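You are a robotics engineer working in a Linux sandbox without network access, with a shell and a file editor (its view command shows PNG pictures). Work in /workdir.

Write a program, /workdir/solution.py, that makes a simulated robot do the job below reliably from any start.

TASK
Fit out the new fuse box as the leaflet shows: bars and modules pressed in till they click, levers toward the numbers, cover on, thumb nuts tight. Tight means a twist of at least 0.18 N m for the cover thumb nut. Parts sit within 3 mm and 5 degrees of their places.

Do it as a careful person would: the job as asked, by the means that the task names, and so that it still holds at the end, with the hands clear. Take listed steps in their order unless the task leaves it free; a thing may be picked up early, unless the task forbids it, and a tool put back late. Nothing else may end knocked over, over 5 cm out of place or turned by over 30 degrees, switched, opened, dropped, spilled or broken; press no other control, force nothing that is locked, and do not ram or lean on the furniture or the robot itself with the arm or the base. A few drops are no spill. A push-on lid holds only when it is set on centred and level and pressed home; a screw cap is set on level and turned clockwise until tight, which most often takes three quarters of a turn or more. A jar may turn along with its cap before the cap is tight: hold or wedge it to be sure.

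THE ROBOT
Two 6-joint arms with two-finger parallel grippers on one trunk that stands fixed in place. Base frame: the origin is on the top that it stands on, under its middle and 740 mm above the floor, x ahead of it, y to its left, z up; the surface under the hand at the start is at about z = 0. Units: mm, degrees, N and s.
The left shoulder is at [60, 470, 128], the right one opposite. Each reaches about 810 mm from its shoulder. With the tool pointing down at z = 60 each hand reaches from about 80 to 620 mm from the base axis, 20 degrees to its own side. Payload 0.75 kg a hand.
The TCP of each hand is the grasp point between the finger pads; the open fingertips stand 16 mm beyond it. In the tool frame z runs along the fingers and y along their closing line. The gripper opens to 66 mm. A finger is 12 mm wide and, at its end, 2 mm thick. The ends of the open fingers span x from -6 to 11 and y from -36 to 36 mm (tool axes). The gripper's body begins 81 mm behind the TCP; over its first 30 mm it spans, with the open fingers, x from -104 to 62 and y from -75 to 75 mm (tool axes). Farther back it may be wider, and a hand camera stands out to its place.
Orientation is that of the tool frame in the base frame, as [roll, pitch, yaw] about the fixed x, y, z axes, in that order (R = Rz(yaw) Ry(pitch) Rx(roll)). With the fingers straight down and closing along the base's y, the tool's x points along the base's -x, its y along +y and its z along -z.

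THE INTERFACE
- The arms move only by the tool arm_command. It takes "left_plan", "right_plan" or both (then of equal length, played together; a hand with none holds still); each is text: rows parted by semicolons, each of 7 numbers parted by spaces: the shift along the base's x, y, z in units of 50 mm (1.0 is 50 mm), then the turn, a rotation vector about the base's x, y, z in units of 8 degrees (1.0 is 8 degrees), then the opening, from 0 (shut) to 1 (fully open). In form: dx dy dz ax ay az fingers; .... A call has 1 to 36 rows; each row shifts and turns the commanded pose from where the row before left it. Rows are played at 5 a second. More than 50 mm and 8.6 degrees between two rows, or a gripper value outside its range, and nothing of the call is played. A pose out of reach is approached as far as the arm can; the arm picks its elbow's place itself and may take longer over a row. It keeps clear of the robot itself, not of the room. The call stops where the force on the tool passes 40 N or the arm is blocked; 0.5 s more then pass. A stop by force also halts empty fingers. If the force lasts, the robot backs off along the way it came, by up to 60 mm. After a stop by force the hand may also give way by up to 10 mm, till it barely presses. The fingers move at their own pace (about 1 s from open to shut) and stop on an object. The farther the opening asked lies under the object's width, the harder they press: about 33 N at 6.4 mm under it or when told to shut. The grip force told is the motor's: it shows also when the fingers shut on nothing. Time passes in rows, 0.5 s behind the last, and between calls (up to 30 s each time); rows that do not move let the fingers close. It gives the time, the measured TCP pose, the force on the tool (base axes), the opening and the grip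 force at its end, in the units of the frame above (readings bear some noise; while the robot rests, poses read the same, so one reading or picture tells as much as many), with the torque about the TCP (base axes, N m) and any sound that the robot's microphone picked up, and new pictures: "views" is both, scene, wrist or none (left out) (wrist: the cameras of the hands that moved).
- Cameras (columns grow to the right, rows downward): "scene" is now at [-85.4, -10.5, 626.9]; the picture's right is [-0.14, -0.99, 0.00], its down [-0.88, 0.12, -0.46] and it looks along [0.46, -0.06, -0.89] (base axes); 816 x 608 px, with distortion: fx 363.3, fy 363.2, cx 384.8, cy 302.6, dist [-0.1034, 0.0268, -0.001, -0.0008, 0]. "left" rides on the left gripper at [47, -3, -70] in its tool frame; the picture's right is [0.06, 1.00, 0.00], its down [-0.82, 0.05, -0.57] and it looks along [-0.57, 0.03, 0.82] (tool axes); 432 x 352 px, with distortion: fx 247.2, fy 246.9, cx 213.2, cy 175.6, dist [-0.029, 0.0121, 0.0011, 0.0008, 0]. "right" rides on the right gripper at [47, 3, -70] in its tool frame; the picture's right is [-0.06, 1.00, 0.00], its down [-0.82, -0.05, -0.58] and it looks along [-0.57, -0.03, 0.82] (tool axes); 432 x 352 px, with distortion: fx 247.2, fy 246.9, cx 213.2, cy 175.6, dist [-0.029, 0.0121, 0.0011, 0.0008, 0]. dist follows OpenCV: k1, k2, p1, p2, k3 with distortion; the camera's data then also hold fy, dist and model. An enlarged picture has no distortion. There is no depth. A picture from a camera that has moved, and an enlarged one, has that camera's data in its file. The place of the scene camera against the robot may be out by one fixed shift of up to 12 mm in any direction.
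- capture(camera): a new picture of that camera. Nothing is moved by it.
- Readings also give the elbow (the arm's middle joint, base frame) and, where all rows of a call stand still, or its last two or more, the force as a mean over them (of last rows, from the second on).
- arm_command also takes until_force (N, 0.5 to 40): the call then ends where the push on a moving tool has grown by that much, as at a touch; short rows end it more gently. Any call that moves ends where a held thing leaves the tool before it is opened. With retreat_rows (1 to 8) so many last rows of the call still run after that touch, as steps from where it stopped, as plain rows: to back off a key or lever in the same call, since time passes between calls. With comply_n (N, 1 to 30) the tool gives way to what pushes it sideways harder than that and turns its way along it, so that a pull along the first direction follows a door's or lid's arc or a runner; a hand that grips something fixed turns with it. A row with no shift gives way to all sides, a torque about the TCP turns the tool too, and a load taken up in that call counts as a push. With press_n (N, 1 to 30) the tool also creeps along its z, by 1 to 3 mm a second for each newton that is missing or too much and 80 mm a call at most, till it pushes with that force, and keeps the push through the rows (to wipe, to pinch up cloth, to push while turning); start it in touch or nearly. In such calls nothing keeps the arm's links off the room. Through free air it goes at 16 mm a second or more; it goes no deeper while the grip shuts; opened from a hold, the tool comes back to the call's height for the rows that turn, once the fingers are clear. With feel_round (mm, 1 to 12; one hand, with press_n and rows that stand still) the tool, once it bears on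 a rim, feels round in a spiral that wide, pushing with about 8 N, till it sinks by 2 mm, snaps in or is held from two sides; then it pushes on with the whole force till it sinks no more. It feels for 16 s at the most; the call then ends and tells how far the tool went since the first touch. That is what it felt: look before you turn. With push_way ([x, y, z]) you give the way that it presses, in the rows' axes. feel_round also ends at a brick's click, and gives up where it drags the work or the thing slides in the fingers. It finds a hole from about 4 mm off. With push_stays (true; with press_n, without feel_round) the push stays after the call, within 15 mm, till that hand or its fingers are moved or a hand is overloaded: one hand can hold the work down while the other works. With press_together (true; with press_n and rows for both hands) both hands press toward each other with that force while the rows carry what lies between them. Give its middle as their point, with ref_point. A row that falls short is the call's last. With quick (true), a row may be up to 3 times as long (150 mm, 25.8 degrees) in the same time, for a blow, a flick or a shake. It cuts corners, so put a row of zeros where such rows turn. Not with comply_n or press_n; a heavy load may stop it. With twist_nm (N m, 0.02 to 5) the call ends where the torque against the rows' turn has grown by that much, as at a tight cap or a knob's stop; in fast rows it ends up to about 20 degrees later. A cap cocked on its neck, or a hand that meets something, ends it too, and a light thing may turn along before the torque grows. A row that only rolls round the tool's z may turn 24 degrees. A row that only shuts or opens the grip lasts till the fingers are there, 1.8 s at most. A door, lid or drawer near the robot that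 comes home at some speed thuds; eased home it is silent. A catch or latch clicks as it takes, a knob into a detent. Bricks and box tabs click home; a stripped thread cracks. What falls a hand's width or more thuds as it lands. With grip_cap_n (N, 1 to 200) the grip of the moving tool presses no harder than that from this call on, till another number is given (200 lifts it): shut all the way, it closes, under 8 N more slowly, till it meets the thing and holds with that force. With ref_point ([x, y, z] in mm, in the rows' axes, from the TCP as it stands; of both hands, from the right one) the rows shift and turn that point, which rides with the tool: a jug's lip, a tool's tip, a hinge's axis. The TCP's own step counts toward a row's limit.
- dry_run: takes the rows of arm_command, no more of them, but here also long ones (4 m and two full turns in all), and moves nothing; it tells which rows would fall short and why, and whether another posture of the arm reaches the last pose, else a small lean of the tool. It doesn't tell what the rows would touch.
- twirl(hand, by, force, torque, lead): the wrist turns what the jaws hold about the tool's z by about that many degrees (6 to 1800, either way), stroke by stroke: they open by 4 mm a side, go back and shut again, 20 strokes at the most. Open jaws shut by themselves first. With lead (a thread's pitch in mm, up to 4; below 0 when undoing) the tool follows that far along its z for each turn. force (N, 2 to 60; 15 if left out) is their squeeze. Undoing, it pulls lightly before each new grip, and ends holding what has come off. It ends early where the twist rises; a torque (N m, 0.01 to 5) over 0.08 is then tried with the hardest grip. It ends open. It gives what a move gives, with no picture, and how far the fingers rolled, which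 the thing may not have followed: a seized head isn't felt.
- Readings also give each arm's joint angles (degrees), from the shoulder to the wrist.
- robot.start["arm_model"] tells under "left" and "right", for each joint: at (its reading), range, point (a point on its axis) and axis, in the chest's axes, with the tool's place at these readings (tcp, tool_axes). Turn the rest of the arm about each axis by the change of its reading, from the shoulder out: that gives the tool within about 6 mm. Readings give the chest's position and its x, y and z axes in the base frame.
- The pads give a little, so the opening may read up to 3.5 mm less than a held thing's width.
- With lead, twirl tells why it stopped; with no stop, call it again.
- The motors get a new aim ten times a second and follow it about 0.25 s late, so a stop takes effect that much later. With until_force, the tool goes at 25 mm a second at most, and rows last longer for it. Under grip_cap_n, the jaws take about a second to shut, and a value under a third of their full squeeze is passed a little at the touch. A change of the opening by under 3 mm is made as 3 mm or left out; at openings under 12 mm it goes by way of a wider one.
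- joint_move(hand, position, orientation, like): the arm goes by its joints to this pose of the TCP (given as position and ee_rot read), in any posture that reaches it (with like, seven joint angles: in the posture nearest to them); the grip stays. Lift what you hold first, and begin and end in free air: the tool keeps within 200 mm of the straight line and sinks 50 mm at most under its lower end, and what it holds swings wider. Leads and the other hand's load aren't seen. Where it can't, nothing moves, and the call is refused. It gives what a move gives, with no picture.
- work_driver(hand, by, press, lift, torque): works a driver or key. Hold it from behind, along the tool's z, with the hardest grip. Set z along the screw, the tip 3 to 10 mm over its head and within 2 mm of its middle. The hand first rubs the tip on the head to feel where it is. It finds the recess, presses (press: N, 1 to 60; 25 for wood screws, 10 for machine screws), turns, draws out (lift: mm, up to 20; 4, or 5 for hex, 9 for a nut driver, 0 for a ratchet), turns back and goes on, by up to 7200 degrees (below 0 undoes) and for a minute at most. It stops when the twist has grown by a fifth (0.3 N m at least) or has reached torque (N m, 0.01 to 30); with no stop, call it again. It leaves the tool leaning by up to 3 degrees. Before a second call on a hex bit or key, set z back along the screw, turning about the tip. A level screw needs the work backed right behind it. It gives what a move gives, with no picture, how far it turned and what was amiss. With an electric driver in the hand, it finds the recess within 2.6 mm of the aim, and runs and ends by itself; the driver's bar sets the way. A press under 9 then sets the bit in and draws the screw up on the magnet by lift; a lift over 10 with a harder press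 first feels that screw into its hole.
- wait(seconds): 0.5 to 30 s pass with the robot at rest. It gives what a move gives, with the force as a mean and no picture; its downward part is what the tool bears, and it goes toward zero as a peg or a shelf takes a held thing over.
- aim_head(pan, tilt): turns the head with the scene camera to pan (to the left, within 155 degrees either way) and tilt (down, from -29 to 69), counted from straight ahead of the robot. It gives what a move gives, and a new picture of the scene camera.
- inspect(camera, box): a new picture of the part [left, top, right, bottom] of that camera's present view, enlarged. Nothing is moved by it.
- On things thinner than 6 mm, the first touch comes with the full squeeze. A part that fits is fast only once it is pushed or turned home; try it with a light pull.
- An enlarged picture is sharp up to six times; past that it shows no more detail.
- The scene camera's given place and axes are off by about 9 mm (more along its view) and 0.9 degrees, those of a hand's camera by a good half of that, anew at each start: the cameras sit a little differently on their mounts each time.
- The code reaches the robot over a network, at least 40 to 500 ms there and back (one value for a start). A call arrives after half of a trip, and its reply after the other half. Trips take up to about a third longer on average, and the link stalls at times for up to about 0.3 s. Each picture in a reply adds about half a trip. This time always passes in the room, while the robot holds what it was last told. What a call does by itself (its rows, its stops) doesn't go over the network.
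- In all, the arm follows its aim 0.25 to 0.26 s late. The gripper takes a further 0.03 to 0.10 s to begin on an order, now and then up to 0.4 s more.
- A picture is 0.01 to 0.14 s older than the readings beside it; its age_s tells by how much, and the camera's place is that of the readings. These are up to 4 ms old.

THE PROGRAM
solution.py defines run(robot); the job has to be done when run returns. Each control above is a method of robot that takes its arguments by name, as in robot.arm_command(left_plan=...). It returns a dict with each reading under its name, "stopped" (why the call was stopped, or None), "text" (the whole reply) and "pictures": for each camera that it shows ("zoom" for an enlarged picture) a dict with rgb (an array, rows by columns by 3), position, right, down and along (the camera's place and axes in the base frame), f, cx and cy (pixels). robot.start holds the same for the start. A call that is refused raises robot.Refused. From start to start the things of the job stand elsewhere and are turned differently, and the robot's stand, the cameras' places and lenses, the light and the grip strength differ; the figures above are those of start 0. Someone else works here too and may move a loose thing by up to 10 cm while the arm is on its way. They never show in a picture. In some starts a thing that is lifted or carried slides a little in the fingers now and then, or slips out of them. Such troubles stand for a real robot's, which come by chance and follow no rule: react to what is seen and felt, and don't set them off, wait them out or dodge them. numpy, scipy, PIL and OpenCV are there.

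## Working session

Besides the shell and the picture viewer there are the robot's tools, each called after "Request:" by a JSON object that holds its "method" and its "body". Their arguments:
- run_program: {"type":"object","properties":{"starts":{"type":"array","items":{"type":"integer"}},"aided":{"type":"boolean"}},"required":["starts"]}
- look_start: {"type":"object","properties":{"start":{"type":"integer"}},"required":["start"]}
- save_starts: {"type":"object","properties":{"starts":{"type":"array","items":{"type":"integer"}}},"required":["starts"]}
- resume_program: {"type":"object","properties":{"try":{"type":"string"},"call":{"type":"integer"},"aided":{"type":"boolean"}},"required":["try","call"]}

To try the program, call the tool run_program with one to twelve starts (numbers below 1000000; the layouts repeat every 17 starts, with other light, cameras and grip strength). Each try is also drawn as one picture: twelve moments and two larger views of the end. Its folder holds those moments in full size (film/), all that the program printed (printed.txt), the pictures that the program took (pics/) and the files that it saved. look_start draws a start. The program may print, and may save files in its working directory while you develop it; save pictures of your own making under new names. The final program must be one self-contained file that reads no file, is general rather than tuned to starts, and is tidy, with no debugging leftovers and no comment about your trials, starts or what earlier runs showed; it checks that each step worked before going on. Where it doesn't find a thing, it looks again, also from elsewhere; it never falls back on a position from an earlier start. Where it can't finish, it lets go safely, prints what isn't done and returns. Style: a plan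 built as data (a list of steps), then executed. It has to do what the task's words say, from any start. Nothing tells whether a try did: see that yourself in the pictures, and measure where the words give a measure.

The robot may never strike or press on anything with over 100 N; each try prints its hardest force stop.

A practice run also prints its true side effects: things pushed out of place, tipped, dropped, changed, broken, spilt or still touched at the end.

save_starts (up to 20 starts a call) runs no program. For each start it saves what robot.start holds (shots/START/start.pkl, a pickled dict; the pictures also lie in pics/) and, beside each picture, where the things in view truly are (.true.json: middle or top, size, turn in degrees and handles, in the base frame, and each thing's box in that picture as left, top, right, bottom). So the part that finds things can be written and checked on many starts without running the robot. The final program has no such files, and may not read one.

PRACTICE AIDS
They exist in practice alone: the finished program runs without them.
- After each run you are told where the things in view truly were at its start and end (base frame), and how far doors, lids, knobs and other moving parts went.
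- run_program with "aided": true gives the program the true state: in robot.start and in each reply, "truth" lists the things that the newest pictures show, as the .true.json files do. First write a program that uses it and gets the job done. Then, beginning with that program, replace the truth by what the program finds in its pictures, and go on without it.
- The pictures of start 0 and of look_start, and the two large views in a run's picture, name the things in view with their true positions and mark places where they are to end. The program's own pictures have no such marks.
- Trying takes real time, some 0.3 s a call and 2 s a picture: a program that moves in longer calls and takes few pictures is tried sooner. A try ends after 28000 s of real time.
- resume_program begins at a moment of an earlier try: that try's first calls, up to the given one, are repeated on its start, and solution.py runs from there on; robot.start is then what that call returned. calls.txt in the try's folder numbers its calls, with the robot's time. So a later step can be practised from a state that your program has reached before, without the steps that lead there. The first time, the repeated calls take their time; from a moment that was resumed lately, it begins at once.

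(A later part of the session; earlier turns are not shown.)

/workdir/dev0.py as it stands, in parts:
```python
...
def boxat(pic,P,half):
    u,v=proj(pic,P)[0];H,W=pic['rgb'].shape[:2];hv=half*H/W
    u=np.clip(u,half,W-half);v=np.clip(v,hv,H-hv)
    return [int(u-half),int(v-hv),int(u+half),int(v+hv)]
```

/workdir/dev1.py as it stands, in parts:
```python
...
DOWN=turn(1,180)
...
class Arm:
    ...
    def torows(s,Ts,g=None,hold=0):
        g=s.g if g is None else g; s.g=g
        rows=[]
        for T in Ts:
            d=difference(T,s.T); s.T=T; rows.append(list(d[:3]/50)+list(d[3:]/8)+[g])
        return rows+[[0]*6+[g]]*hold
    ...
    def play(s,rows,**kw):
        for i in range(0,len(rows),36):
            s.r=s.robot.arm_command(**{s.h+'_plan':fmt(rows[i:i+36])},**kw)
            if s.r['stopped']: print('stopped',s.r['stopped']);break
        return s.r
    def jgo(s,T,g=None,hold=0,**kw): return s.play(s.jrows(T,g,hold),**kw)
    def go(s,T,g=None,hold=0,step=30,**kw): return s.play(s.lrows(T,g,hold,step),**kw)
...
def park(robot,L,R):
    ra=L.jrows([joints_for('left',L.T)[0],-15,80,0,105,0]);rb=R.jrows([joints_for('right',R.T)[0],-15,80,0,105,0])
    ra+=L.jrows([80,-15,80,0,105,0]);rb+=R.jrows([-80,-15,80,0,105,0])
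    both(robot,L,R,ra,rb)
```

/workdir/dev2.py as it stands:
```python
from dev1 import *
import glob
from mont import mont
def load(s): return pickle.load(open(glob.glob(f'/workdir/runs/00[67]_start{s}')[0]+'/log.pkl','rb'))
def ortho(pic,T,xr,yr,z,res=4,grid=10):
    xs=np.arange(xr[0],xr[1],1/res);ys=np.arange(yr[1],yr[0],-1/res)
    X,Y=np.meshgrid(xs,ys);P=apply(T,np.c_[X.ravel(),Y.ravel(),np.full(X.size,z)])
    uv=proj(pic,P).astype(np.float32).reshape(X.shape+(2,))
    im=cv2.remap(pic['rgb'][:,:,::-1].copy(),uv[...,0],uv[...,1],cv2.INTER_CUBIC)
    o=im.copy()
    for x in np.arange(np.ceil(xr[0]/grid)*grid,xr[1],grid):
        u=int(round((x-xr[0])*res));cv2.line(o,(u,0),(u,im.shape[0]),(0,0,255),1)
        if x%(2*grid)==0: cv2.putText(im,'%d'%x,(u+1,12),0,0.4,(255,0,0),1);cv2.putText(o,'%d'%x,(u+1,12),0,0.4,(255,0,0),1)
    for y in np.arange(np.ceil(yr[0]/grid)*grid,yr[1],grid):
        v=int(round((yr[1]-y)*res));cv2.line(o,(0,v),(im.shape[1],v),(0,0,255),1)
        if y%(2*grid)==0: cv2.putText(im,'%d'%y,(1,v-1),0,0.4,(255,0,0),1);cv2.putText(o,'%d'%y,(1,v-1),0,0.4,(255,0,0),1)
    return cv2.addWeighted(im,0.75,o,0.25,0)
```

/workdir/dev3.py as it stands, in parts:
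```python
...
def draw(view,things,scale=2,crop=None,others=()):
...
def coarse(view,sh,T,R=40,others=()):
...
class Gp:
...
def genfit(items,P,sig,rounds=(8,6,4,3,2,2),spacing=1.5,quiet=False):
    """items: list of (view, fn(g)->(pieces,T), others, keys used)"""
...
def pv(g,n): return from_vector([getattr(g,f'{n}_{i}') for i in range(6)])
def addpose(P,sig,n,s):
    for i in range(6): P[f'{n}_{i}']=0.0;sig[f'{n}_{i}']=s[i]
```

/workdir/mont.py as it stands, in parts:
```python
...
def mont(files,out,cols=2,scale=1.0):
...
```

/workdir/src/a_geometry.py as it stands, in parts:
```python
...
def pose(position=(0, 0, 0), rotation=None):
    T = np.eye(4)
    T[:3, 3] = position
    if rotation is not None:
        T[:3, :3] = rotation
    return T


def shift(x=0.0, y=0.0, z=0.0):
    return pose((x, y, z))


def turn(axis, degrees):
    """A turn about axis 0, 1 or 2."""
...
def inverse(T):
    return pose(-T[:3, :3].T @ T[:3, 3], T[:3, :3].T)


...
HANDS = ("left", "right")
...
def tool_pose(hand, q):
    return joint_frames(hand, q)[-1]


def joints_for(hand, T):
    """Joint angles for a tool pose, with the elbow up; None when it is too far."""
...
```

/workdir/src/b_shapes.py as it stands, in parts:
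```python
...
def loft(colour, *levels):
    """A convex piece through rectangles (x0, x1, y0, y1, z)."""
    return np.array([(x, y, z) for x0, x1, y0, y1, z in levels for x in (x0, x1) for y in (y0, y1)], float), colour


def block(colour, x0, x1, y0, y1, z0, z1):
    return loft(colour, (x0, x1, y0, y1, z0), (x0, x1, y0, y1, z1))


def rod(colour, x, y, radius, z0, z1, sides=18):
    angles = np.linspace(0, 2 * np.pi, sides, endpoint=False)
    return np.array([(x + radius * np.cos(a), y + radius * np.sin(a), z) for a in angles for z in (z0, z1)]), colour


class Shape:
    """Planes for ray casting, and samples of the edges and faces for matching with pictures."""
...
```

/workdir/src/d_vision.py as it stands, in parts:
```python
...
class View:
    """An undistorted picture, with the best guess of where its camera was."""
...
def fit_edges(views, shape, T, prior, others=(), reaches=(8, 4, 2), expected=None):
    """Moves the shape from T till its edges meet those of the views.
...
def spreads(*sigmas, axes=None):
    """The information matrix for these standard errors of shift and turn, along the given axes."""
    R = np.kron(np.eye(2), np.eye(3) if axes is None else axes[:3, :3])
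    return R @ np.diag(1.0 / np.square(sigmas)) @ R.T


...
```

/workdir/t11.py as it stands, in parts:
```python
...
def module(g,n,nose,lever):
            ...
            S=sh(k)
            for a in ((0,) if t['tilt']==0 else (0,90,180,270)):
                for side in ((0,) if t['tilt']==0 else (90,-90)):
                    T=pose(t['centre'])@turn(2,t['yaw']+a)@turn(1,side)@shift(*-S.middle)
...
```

```bash
cd /workdir; sed -i 's/else (0,90,180,270))/else (180,))/; s/else (90,-90))/else (-90,))/; s/^        if t\[.tilt.\]: print.*$//' t11.py; python3 t11.py
cat > t12.py <<'EOF'
from t11 import *
import t11
found=pickle.load(open('mods.pkl','rb'))
print(np.percentile([f[5] for f in found],[0,10,50,90,100]))
sel=[f for f in found if f[1]['tilt'] or f[3][0]==2]+[f for f in found if f[3][1] in('yellow','orange')][::2]
items=[]
for i,(s,t,z,k,T,q) in enumerate(sel):
    addpose(P,sig,f'p{i}',[4,4,4,1.5,1.5,1.5])
    items.append((View(z),lambda g,k=k,T=T,i=i:(module(g,*k),T@pv(g,f'p{i}')),()))
P=genfit(items,P,sig,rounds=(8,6,5,4,3,2),spacing=1.5)
pickle.dump({k:v for k,v in P.items() if '_' not in k},open('modfit.pkl','wb'))
ims=[]
for v,fn,_ in items[::5]:
    pcs,T=fn(Gp(P));im=draw(v,[(Shape(pcs,1.5),T)],1.6,15);c=np.zeros((560,640,3),np.uint8);im=im[:560,:640];c[:im.shape[0],:im.shape[1]]=im;ims.append(c)
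mont(ims[:9],'view/a.png',3)
EOF
time python3 t12.py
```

```text
[0.13 0.33 0.4  0.46 0.69]
w1=8.62(0.01) w2=17.64(0.02) fz=10.18(0.02) bz=44.11(0.03) ni=-0.00(0.01) ny=22.57(0.01) nz=66.12(0.04) c=0.67(0.03) co=-0.03(0.03) ci=1.51(0.04) gy=17.93(0.02) cz=2.17(0.05) sl=1.05(0.11) sc=0.69(0.12) li=1.89(0.03) l0=-18.03(0.04) l1=-7.64(0.05) l2=-18.09(0.04) l3=-13.02(0.04) lz=74.13(0.05) ti=1.37(0.02) t0=3.03(0.03) t1=19.14(0.03)
q [0.62 0.56 0.65 0.55 0.5  0.43 0.64 0.47 0.53 0.53 0.44 0.49 0.58 0.5  0.51 0.58 0.52 0.59 0.53 0.54 0.48 0.53 0.45 0.51 0.58 0.48 0.55 0.63 0.52 0.5  0.45 0.5  0.54 0.52 0.54 0.47 0.47 0.57 0.49
 0.57]
real	0m10.130s
user	0m9.926s
sys	0m0.196s
```

View /workdir/view/a.png

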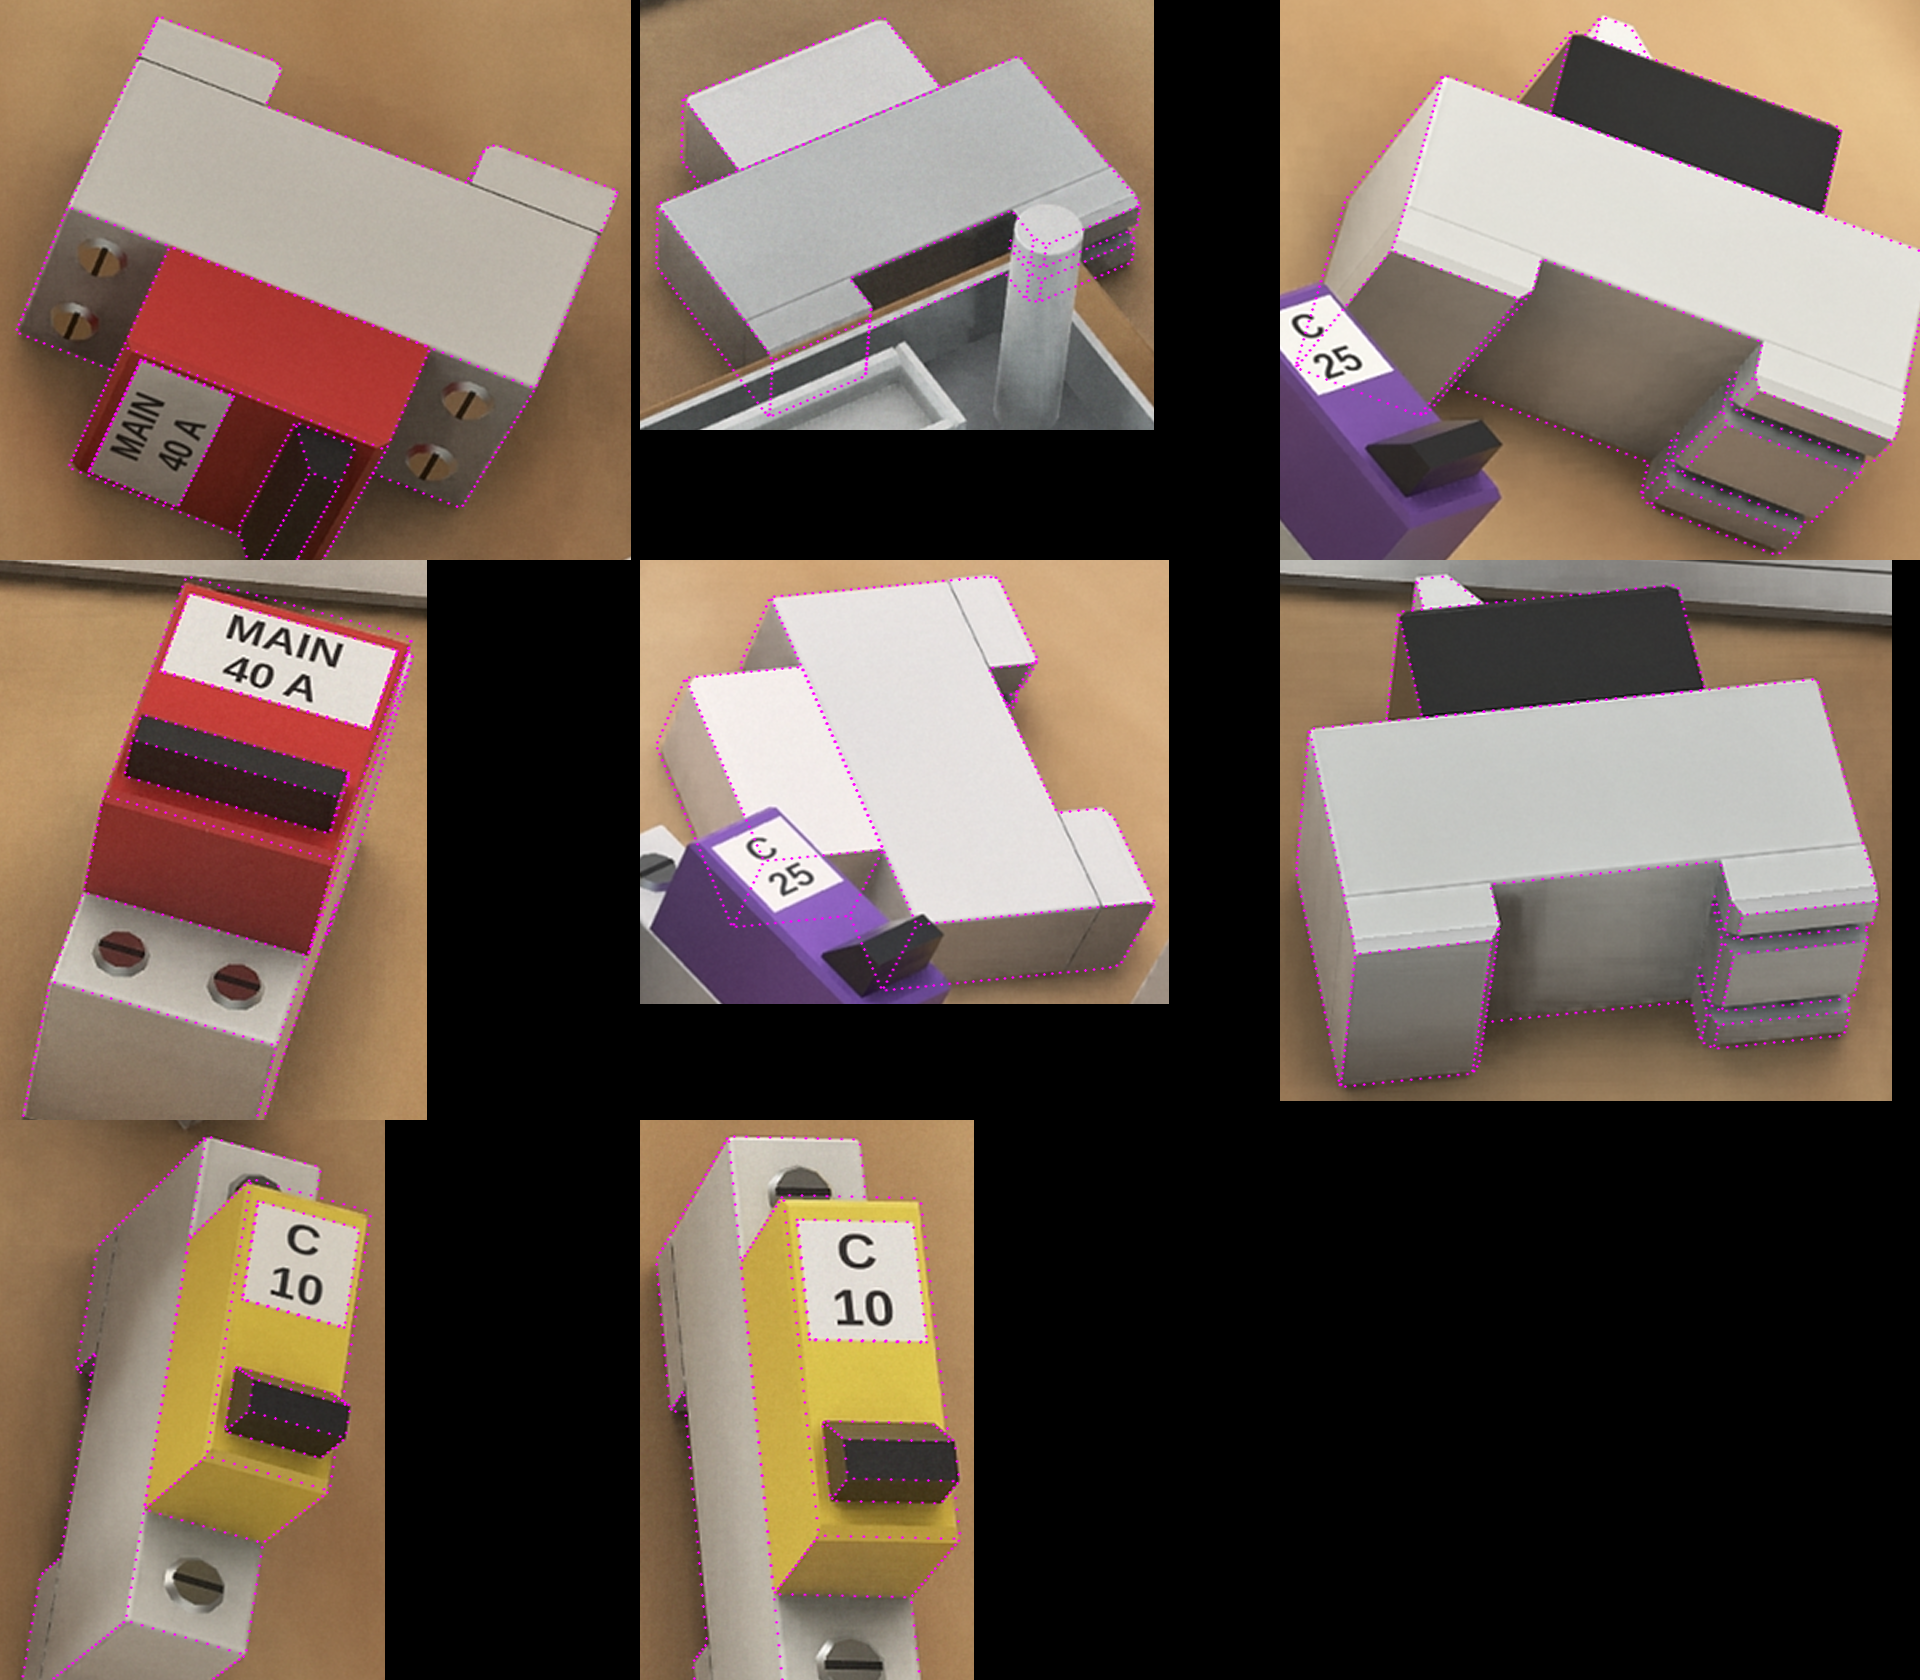

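```bash
cd /workdir
cat > t10.py <<'EOF'
from dev3 import *
ims=[]
def add(s,t,z,half):
    v=View(z);im=z['rgb'][:,:,::-1];H,W=im.shape[:2]
    ims.append(cv2.resize(im[H//2-half*3//4:H//2+half*3//4,W//2-half:W//2+half],(480,360),interpolation=cv2.INTER_CUBIC)); cv2.putText(ims[-1],f"{s} {t['yaw']} {t['tilt']}",(5,20),0,0.6,(0,0,255),2)
for key,sl,half in (('terminal',slice(0,16,2),260),('thumb',slice(0,8,2),180),('box cover',slice(0,8,2),400)):
    for s,t,z in [(s,t,z) for s in range(17,27) for t,z in load(s)['zoom'] if key in t['name']][sl]: add(s,t,z,half)
mont(ims,'view/a.png',4,1)
EOF
python3 t10.py
```

```text
(no output)
```

View /workdir/view/a.png

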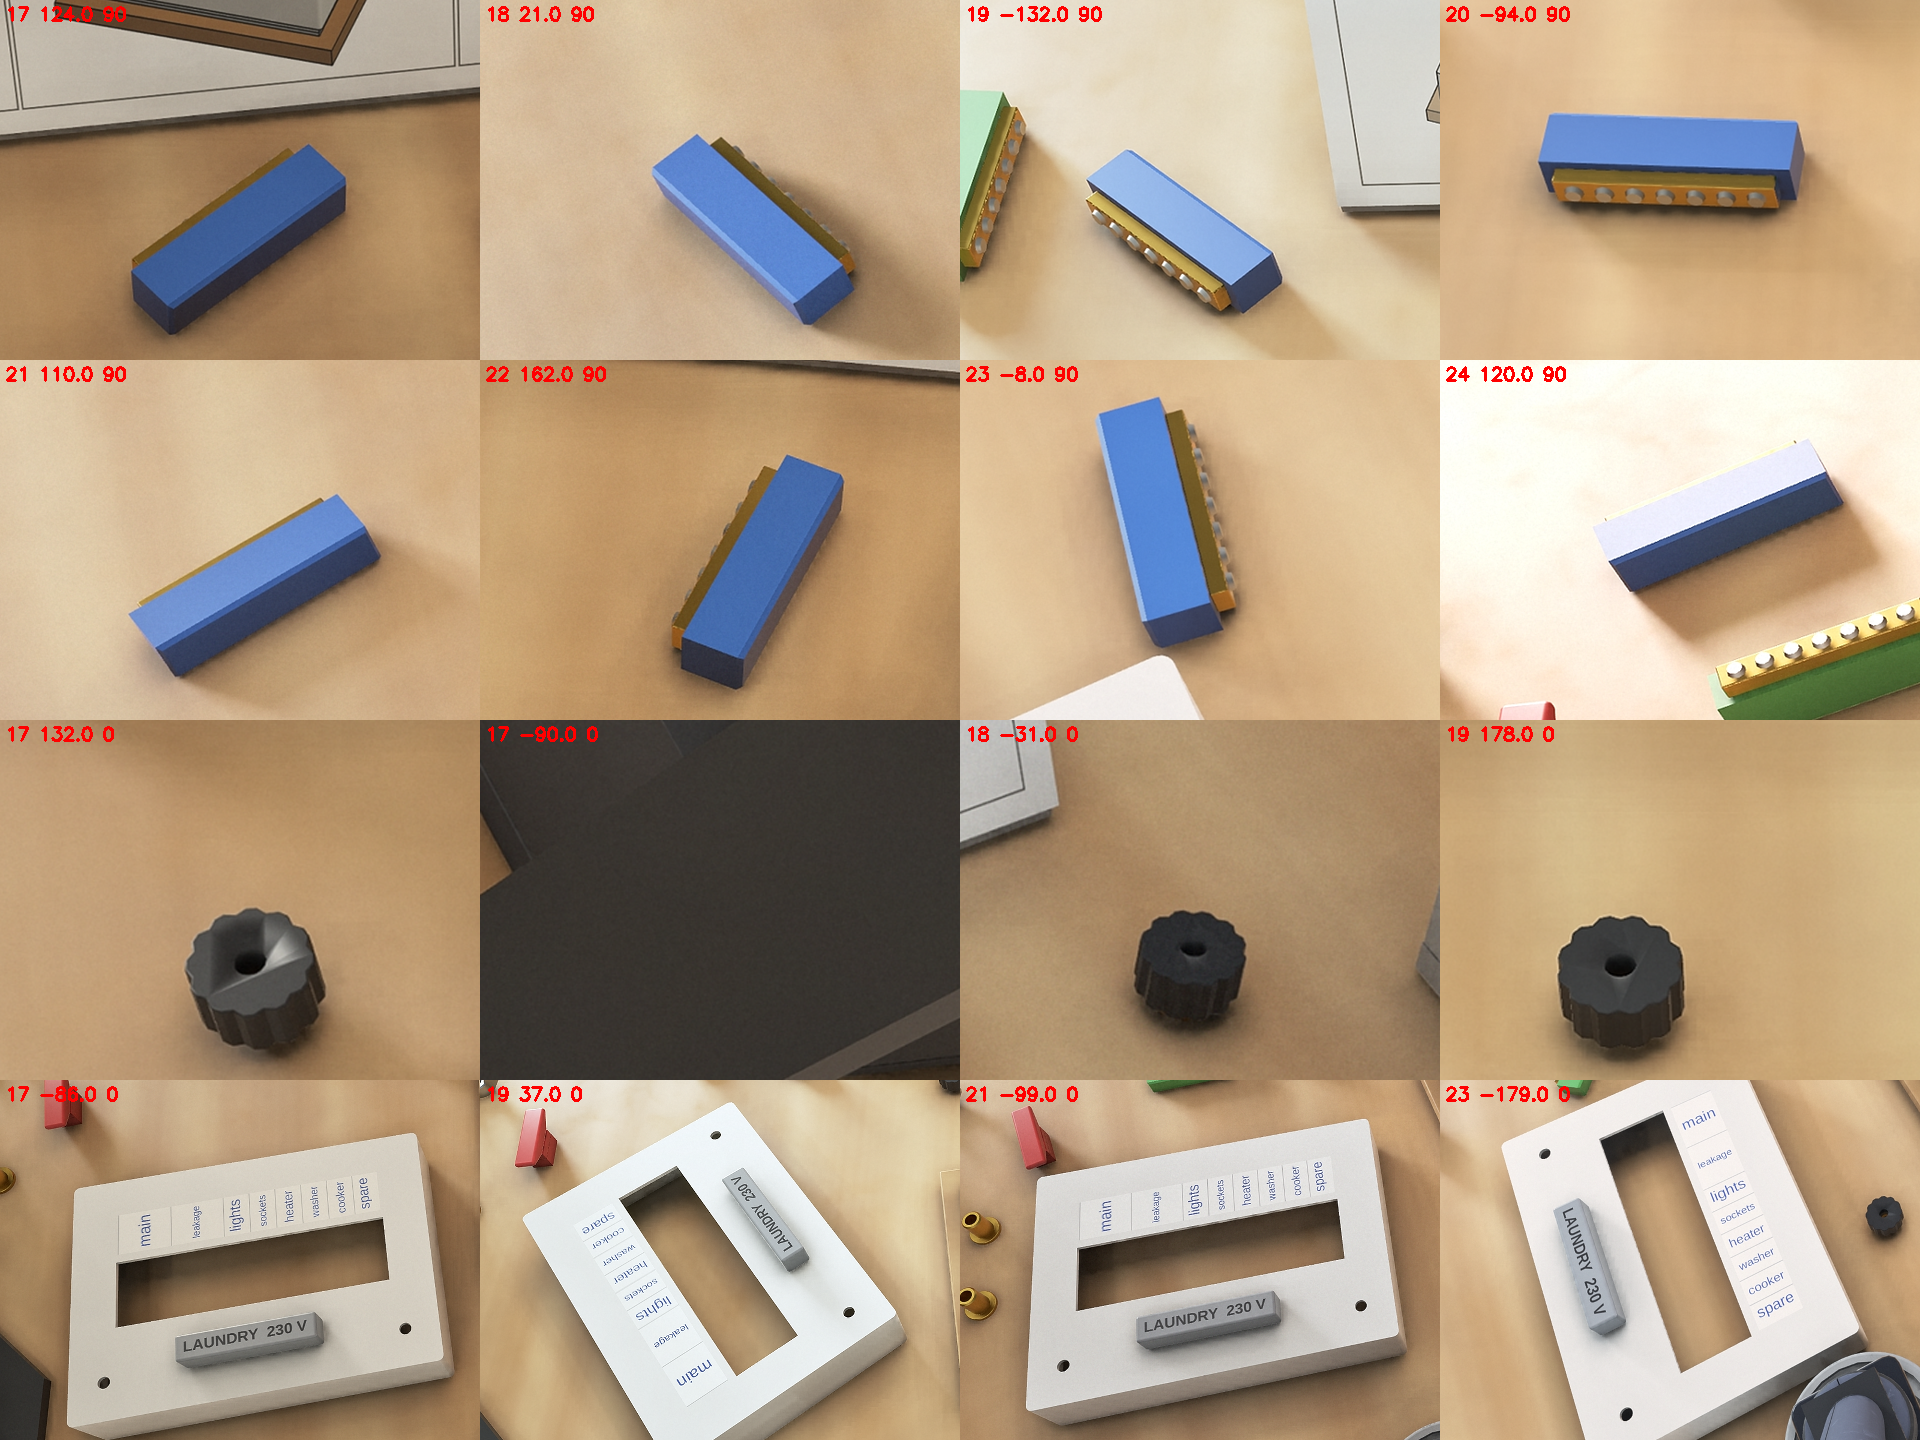

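```bash
cd /workdir; cat > t13.py <<'EOF'
from dev3 import *
def bar(g,c):
    p=[loft(c,(-g.L+g.c2,g.L-g.c2,-g.w+g.c,g.w-g.c,0),(-g.L,g.L,-g.w,g.w,g.cz),(-g.L,g.L,-g.w,g.w,g.h)),block('brass',-g.sl,g.sl,-g.sw,g.sw,g.h,g.sh)]
    return p+[rod('white',x,0,g.r,g.sh,g.top,8) for x in np.linspace(-g.px,g.px,7)]
def nut(g,c):
    return [rod('dark',0,0,g.R,g.z0,17,24),rod('dark',0,0,g.r0,0,g.z0,16)]
def cover(g,c):
    def fr(x0,x1,y0,y1): return block('white',x0,x1,y0,y1,g.cz0,g.ch)
    p=[block('white',-g.cx,g.cx,g.wy1,g.cy,0,g.ch),block('white',-g.cx,g.cx,-g.cy,g.wy0,0,g.ch),block('white',-g.cx,-g.wx,g.wy0,g.wy1,0,g.ch),block('white',g.wx,g.cx,g.wy0,g.wy1,0,g.ch),
       block('slate',-g.hx,g.hx,g.hy0,g.hy1,g.ch,g.hz)]
    return p+[rod('dark',s*g.ox,g.oy,g.orr,g.ch,g.ch+0.2,12) for s in(-1,1)]
Pb,Ts=pickle.load(open('basefit.pkl','rb'))
ims=[]
for key,fn,P,sig in (('terminal',bar,dict(L=35,w=7,c=1.5,c2=1,cz=2,h=16,sl=31,sw=4,sh=21.5,r=2.4,top=23,px=25),{'*':1,'L':0}),('cover thumb',nut,dict(R=12.6,z0=3,r0=8),{'*':2}),
     ('box cover',cover,dict(cx=121,cy=86,ch=48,wx=91.5,wy0=-23.5,wy1=23.5,hx=45,hy0=-52,hy1=-38,hz=62,ox=98,oy=-60,orr=4,cz0=45),{'*':2,'cx':0,'cz0':0})):
    items=[]
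    for s,Tb in zip(range(17,27),Ts):
        L=load(s);t=L['zoom'][0][0];B=shift(*t['centre'][:2],-4.4)@turn(2,t['yaw'])
        for t,z in L['zoom']:
            if key not in t['name']: continue
            c='blue' if 'neutral' in t['name'] else 'green'
            S=Shape(fn(Gp(P),c),2);v=View(z);best=[]
            for a in ((0,) if t['tilt']==0 else (0,90,180,270)):
                T=pose(t['centre'])@turn(2,t['yaw']+a)@turn(0,t['tilt'])@shift(*-S.middle)
                T=Tb@inverse(B)@T
                T,sc=coarse(v,S,T,50)
                f=fit_edges([v],S,T,spreads(5,5,5,2,2,2),reaches=(8,5,3));best.append((f.quality,a,f.T))
            q,a,T=max(best,key=lambda b:b[0]);print((s,round(q,2),a),end='')
            if q<0.2: continue
            i=len(items);addpose(P,sig,f'p{i}',[4,4,4,1,1,1.5] if t['tilt']==0 else [4,4,4,1.5,1.5,1.5])
            items.append((v,lambda g,c=c,T=T,i=i:(fn(g,c),T@pv(g,f'p{i}')),()))
    print();P=genfit(items,P,sig,rounds=(10,8,6,5,4,3,2),spacing=1.5)
    for v,f,_ in items[::len(items)//3][:3]:
        pcs,T=f(Gp(P));im=draw(v,[(Shape(pcs,1.0 if key!='box cover' else 3),T)],2 if key!='box cover' else 0.9,15);c=np.zeros((500,640,3),np.uint8);im=im[:500,:640];c[:im.shape[0],:im.shape[1]]=im;ims.append(c)
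mont(ims,'view/a.png',3)
EOF
time python3 t13.py
```

```text
(17, 0.3, 0)(17, 0.32, 0)(18, 0.29, 0)(18, 0.27, 0)(19, 0.31, 180)(19, 0.34, 180)(20, 0.31, 0)(20, 0.37, 180)(21, 0.42, 0)(21, 0.43, 0)(22, 0.23, 0)(22, 0.35, 180)(23, 0.33, 0)(23, 0.35, 0)(24, 0.36, 0)(24, 0.39, 0)(25, 0.29, 0)(25, 0.33, 180)(26, 0.42, 0)(26, 0.41, 0)
w=6.96(0.03) c=0.84(0.04) c2=0.99(0.06) cz=1.62(0.03) h=17.90(0.03) sl=30.89(0.05) sw=3.99(0.04) sh=22.64(0.04) r=2.35(0.04) top=24.38(0.06) px=25.54(0.06)
q [0.76 0.78 0.64 0.51 0.25 0.26 0.57 0.35 0.79 0.66 0.68 0.27 0.43 0.71 0.62 0.53 0.58 0.29 0.7  0.64]
(17, 0.5, 0)(17, 0.45, 0)(18, 0.5, 0)(18, 0.51, 0)(19, 0.51, 0)(19, 0.5, 0)(20, 0.42, 0)(20, 0.47, 0)(21, 0.42, 0)(21, 0.4, 0)(22, 0.45, 0)(22, 0.43, 0)(23, 0.4, 0)(23, 0.52, 0)(24, 0.37, 0)(24, 0.38, 0)(25, 0.48, 0)(25, 0.44, 0)(26, 0.46, 0)(26, 0.44, 0)
R=12.64(0.02) z0=1.83(0.07) r0=8.00(2.00)
q [0.51 0.51 0.5  0.6  0.53 0.57 0.49 0.53 0.48 0.48 0.48 0.48 0.49 0.57 0.43 0.41 0.51 0.49 0.52 0.51]
(17, 0.53, 0)(18, 0.57, 0)(19, 0.64, 0)(20, 0.56, 0)(21, 0.55, 0)(22, 0.49, 0)(23, 0.42, 0)(24, 0.52, 0)(25, 0.5, 0)(26, 0.56, 0)
cy=85.99(0.03) ch=44.01(0.08) wx=91.08(0.03) wy0=-23.50(0.02) wy1=23.48(0.02) hx=43.82(0.07) hy0=-48.18(0.05) hy1=-42.43(0.05) hz=56.64(0.12) ox=98.15(0.04) oy=-60.15(0.05) orr=3.93(0.03)
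q [0.65 0.66 0.7  0.66 0.66 0.67 0.54 0.65 0.65 0.69]
real	0m20.112s
user	0m19.071s
sys	0m0.855s
```

View /workdir/view/a.png

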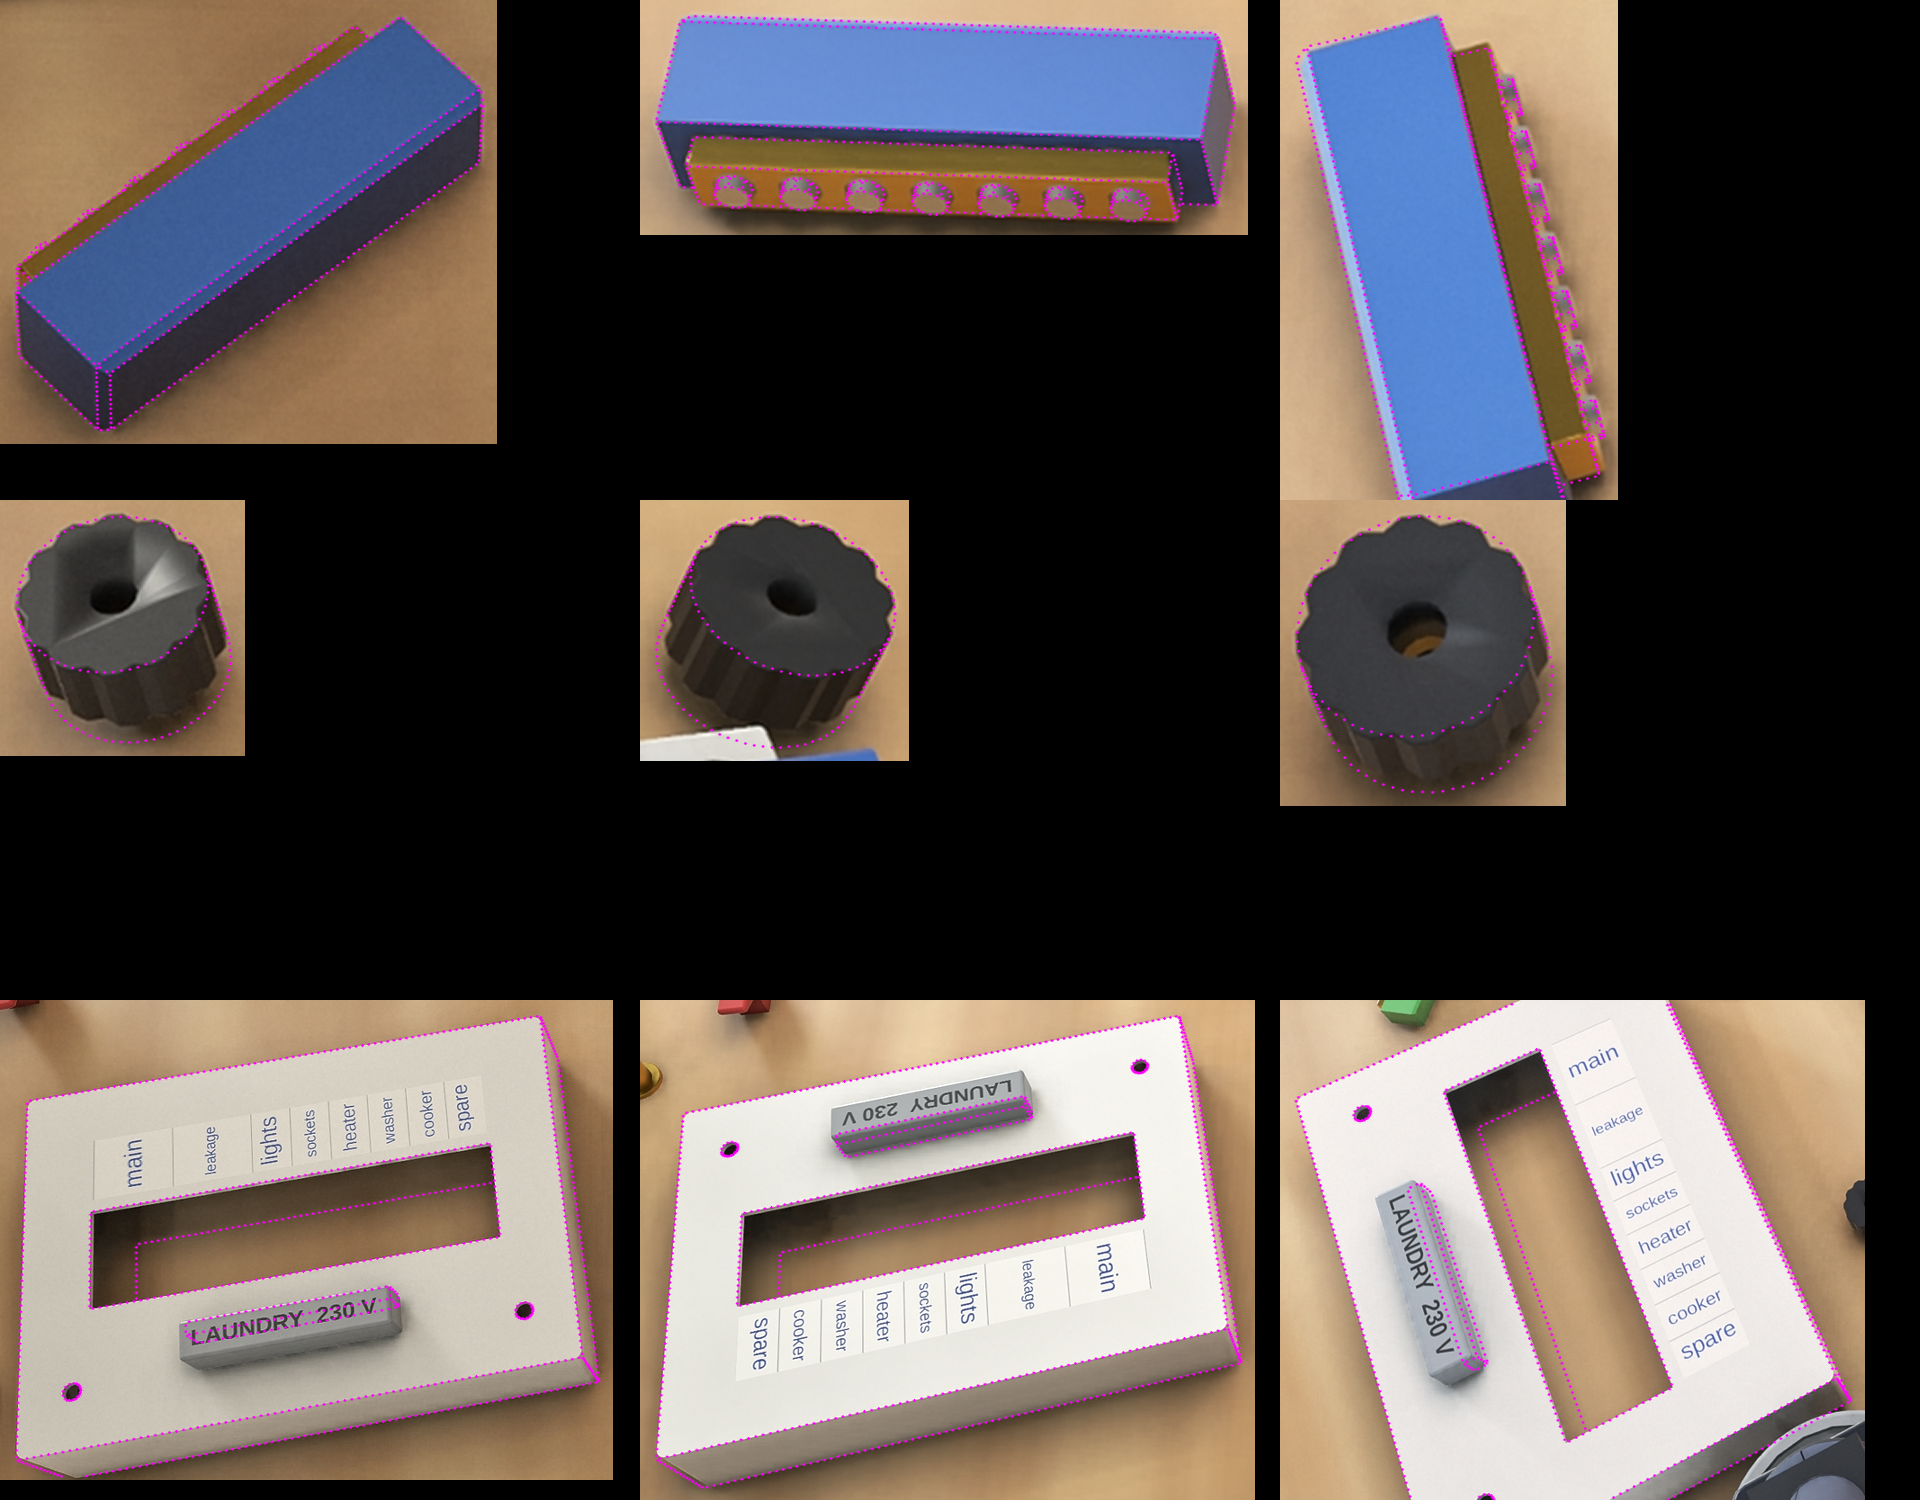

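```bash
cd /workdir; python3 - <<'EOF'
s=open('t13.py').read()
s=s.replace("('terminal',bar,dict(L=35,w=7,c=1.5,c2=1,cz=2,h=16,sl=31,sw=4,sh=21.5,r=2.4,top=23,px=25),{'*':1,'L':0}),","")
s=s.replace("R=12.6,z0=3,r0=8","R=12.6,z0=5.5,r0=7").replace("ch=48","ch=44").replace("hy0=-52,hy1=-38","hy0=-58,hy1=-42").replace("cz0=45","cz0=41.5").replace("'cz0':0","'cz0':1")
s=s.replace("""p=[block('white',-g.cx,g.cx,g.wy1,g.cy,0,g.ch),block('white',-g.cx,g.cx,-g.cy,g.wy0,0,g.ch),block('white',-g.cx,-g.wx,g.wy0,g.wy1,0,g.ch),block('white',g.wx,g.cx,g.wy0,g.wy1,0,g.ch),""",
"""p=[fr(-g.cx,g.cx,g.wy1,g.cy),fr(-g.cx,g.cx,-g.cy,g.wy0),fr(-g.cx,-g.wx,g.wy0,g.wy1),fr(g.wx,g.cx,g.wy0,g.wy1),
       block('white',-g.cx,g.cx,g.cy-3,g.cy,0,g.cz0),block('white',-g.cx,g.cx,-g.cy,3-g.cy,0,g.cz0),block('white',-g.cx,3-g.cx,3-g.cy,g.cy-3,0,g.cz0),block('white',g.cx-3,g.cx,3-g.cy,g.cy-3,0,g.cz0),""")
s=s.replace("rounds=(10,8,6,5,4,3,2)","rounds=(6,5,4,3,2)")
open('t13.py','w').write(s)
EOF
python3 t13.py
```

```text
(17, 0.55, 0)(17, 0.52, 0)(18, 0.53, 0)(18, 0.59, 0)(19, 0.54, 0)(19, 0.57, 0)(20, 0.51, 0)(20, 0.52, 0)(21, 0.48, 0)(21, 0.5, 0)(22, 0.46, 0)(22, 0.52, 0)(23, 0.4, 0)(23, 0.52, 0)(24, 0.46, 0)(24, 0.47, 0)(25, 0.52, 0)(25, 0.54, 0)(26, 0.47, 0)(26, 0.49, 0)
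R=12.68(0.02) z0=5.75(0.07) r0=6.85(0.42)
q [0.56 0.56 0.57 0.63 0.58 0.59 0.57 0.54 0.51 0.55 0.54 0.55 0.44 0.56 0.49 0.5  0.55 0.54 0.51 0.54]
(17, 0.59, 0)(18, 0.59, 0)(19, 0.75, 0)(20, 0.63, 0)(21, 0.59, 0)(22, 0.66, 0)(23, 0.55, 0)(24, 0.6, 0)(25, 0.59, 0)(26, 0.66, 0)
cy=85.97(0.03) ch=43.96(0.08) wx=91.07(0.03) wy0=-23.50(0.02) wy1=23.48(0.02) hx=44.74(0.04) hy0=-59.34(0.05) hy1=-44.00(0.03) hz=60.57(0.10) ox=98.16(0.04) oy=-60.13(0.05) orr=3.93(0.03) cz0=41.02(0.10)
q [0.69 0.71 0.81 0.69 0.69 0.73 0.6  0.69 0.68 0.7 ]
```

View /workdir/view/a.png

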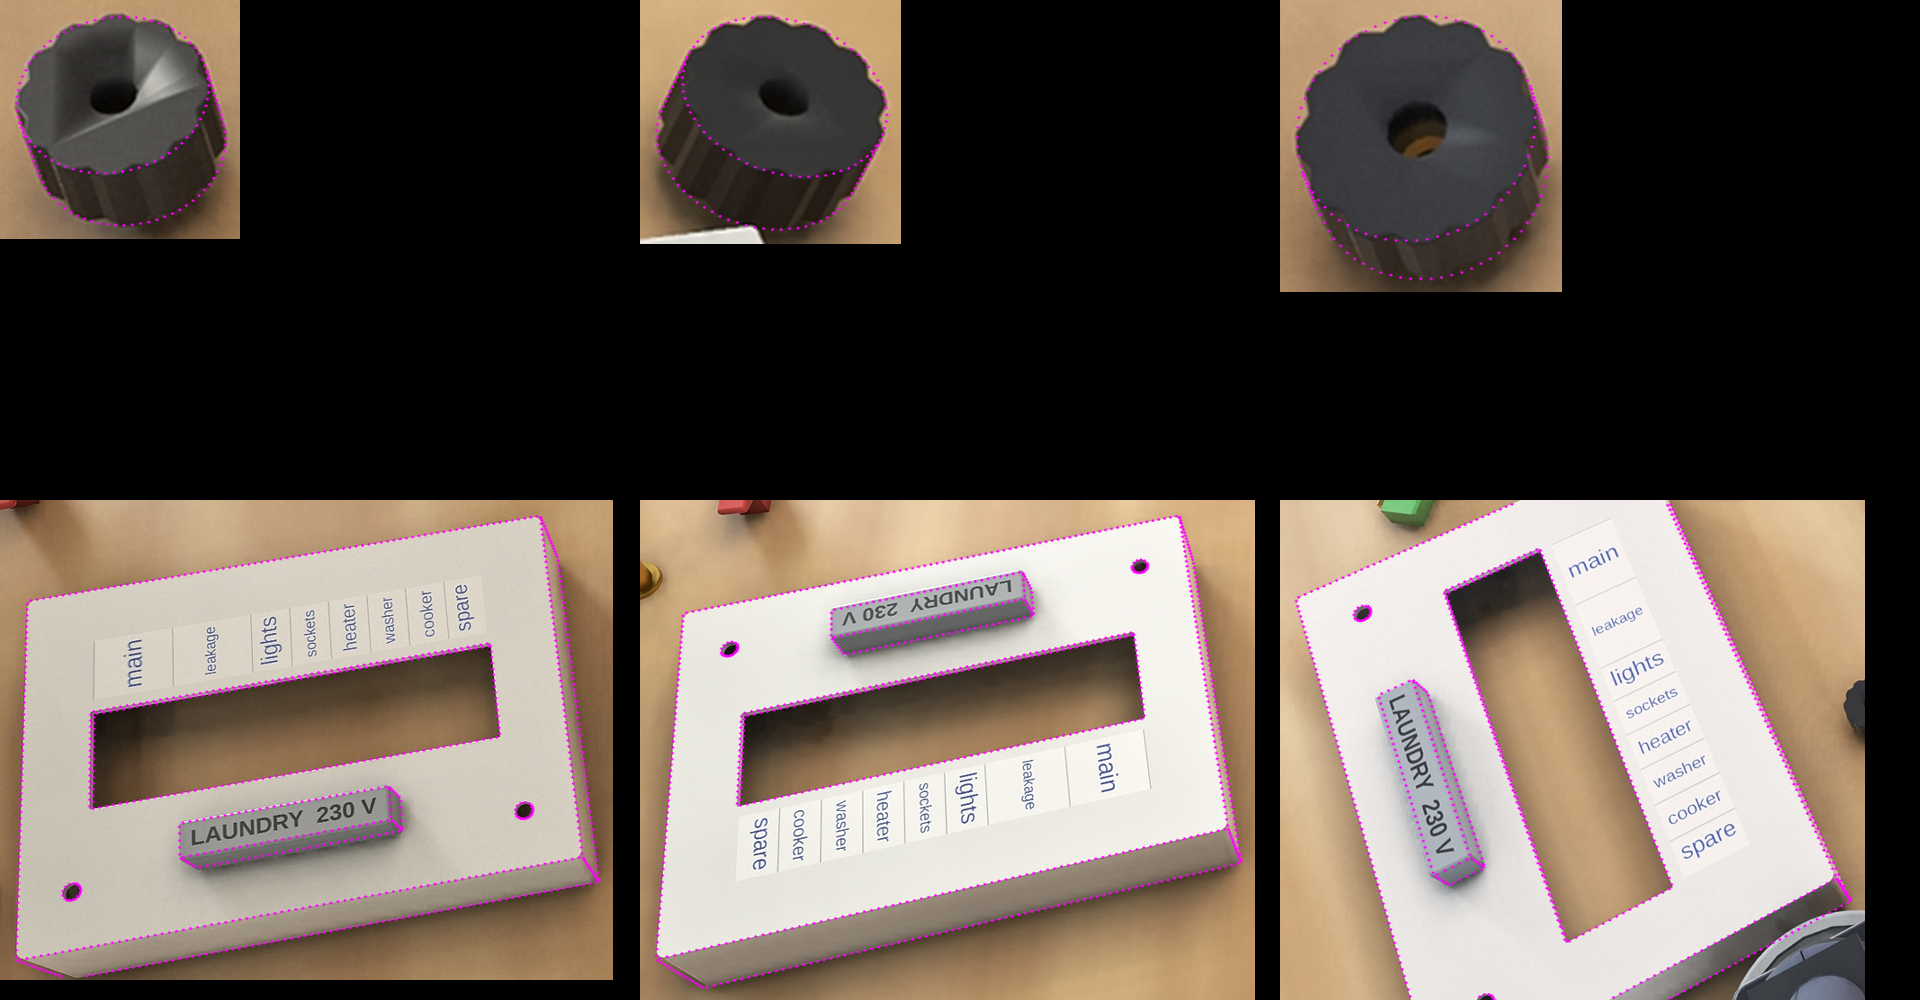

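```bash
cd /workdir
cat > solution.py <<'EOF'
import sys; sys.path.insert(0,'/workdir')
from dev1 import *
def run(robot):
    A={h:Arm(robot,h) for h in HANDS}
    park(robot,A['left'],A['right'])
    log=[];a=A['right']
    sc=robot.capture(camera='scene')
    leaf=[t for t in sc['truth'] if t['name']=='fuse box leaflet']
    out={'scene':sc['pictures']['scene'],'truth':sc['truth'],'full':robot.inspect(camera='scene',box=[0,0,816,608])['pictures']['zoom']}
    out['leaflet']=robot.inspect(camera='scene',box=boxat(out['scene'],np.array(leaf[0]['centre'])-[45,0,0],140*out['scene']['f']/420))['pictures']['zoom']
    a.jgo([30,-15,80,0,105,0])
    for P in ([280,-20,190],[250,-250,190]):
        a.jgo(pose(P)@turn(2,30)@DOWN,hold=2);q0=joints_for('right',a.T)
        amp=np.array([1,1,1.5,3,3,3])
        seq=list(np.arange(1,6)/5)+list(np.arange(4,-6,-1)/5)+list(np.arange(-4,1)/5)
        for s in seq:
            a.go(tool_pose('right',q0+s*amp));log.append(('saw',a.T,a.r))
        log.append(('wait',a.T,robot.wait(seconds=2)))
        rng=np.random.default_rng(0)
        for k in range(10):
            q=q0+rng.normal(size=6)*amp
            a.go(tool_pose('right',q));log.append(('step',a.T,a.r))
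            log.append(('wait',a.T,robot.wait(seconds=1)))
            a.play(a.torows([tool_pose('right',q+amp*s) for s in (.7,.7,-.55,-.55,.4,.4,-.3,-.3,.2,.2,-.12,-.12,0.05,0)]));log.append(('dither',a.T,a.r))
    out['log']=log
    pickle.dump(out,open('log.pkl','wb'))
    print(log[-1][2]['text'])
EOF
```

```text
(no output)
```

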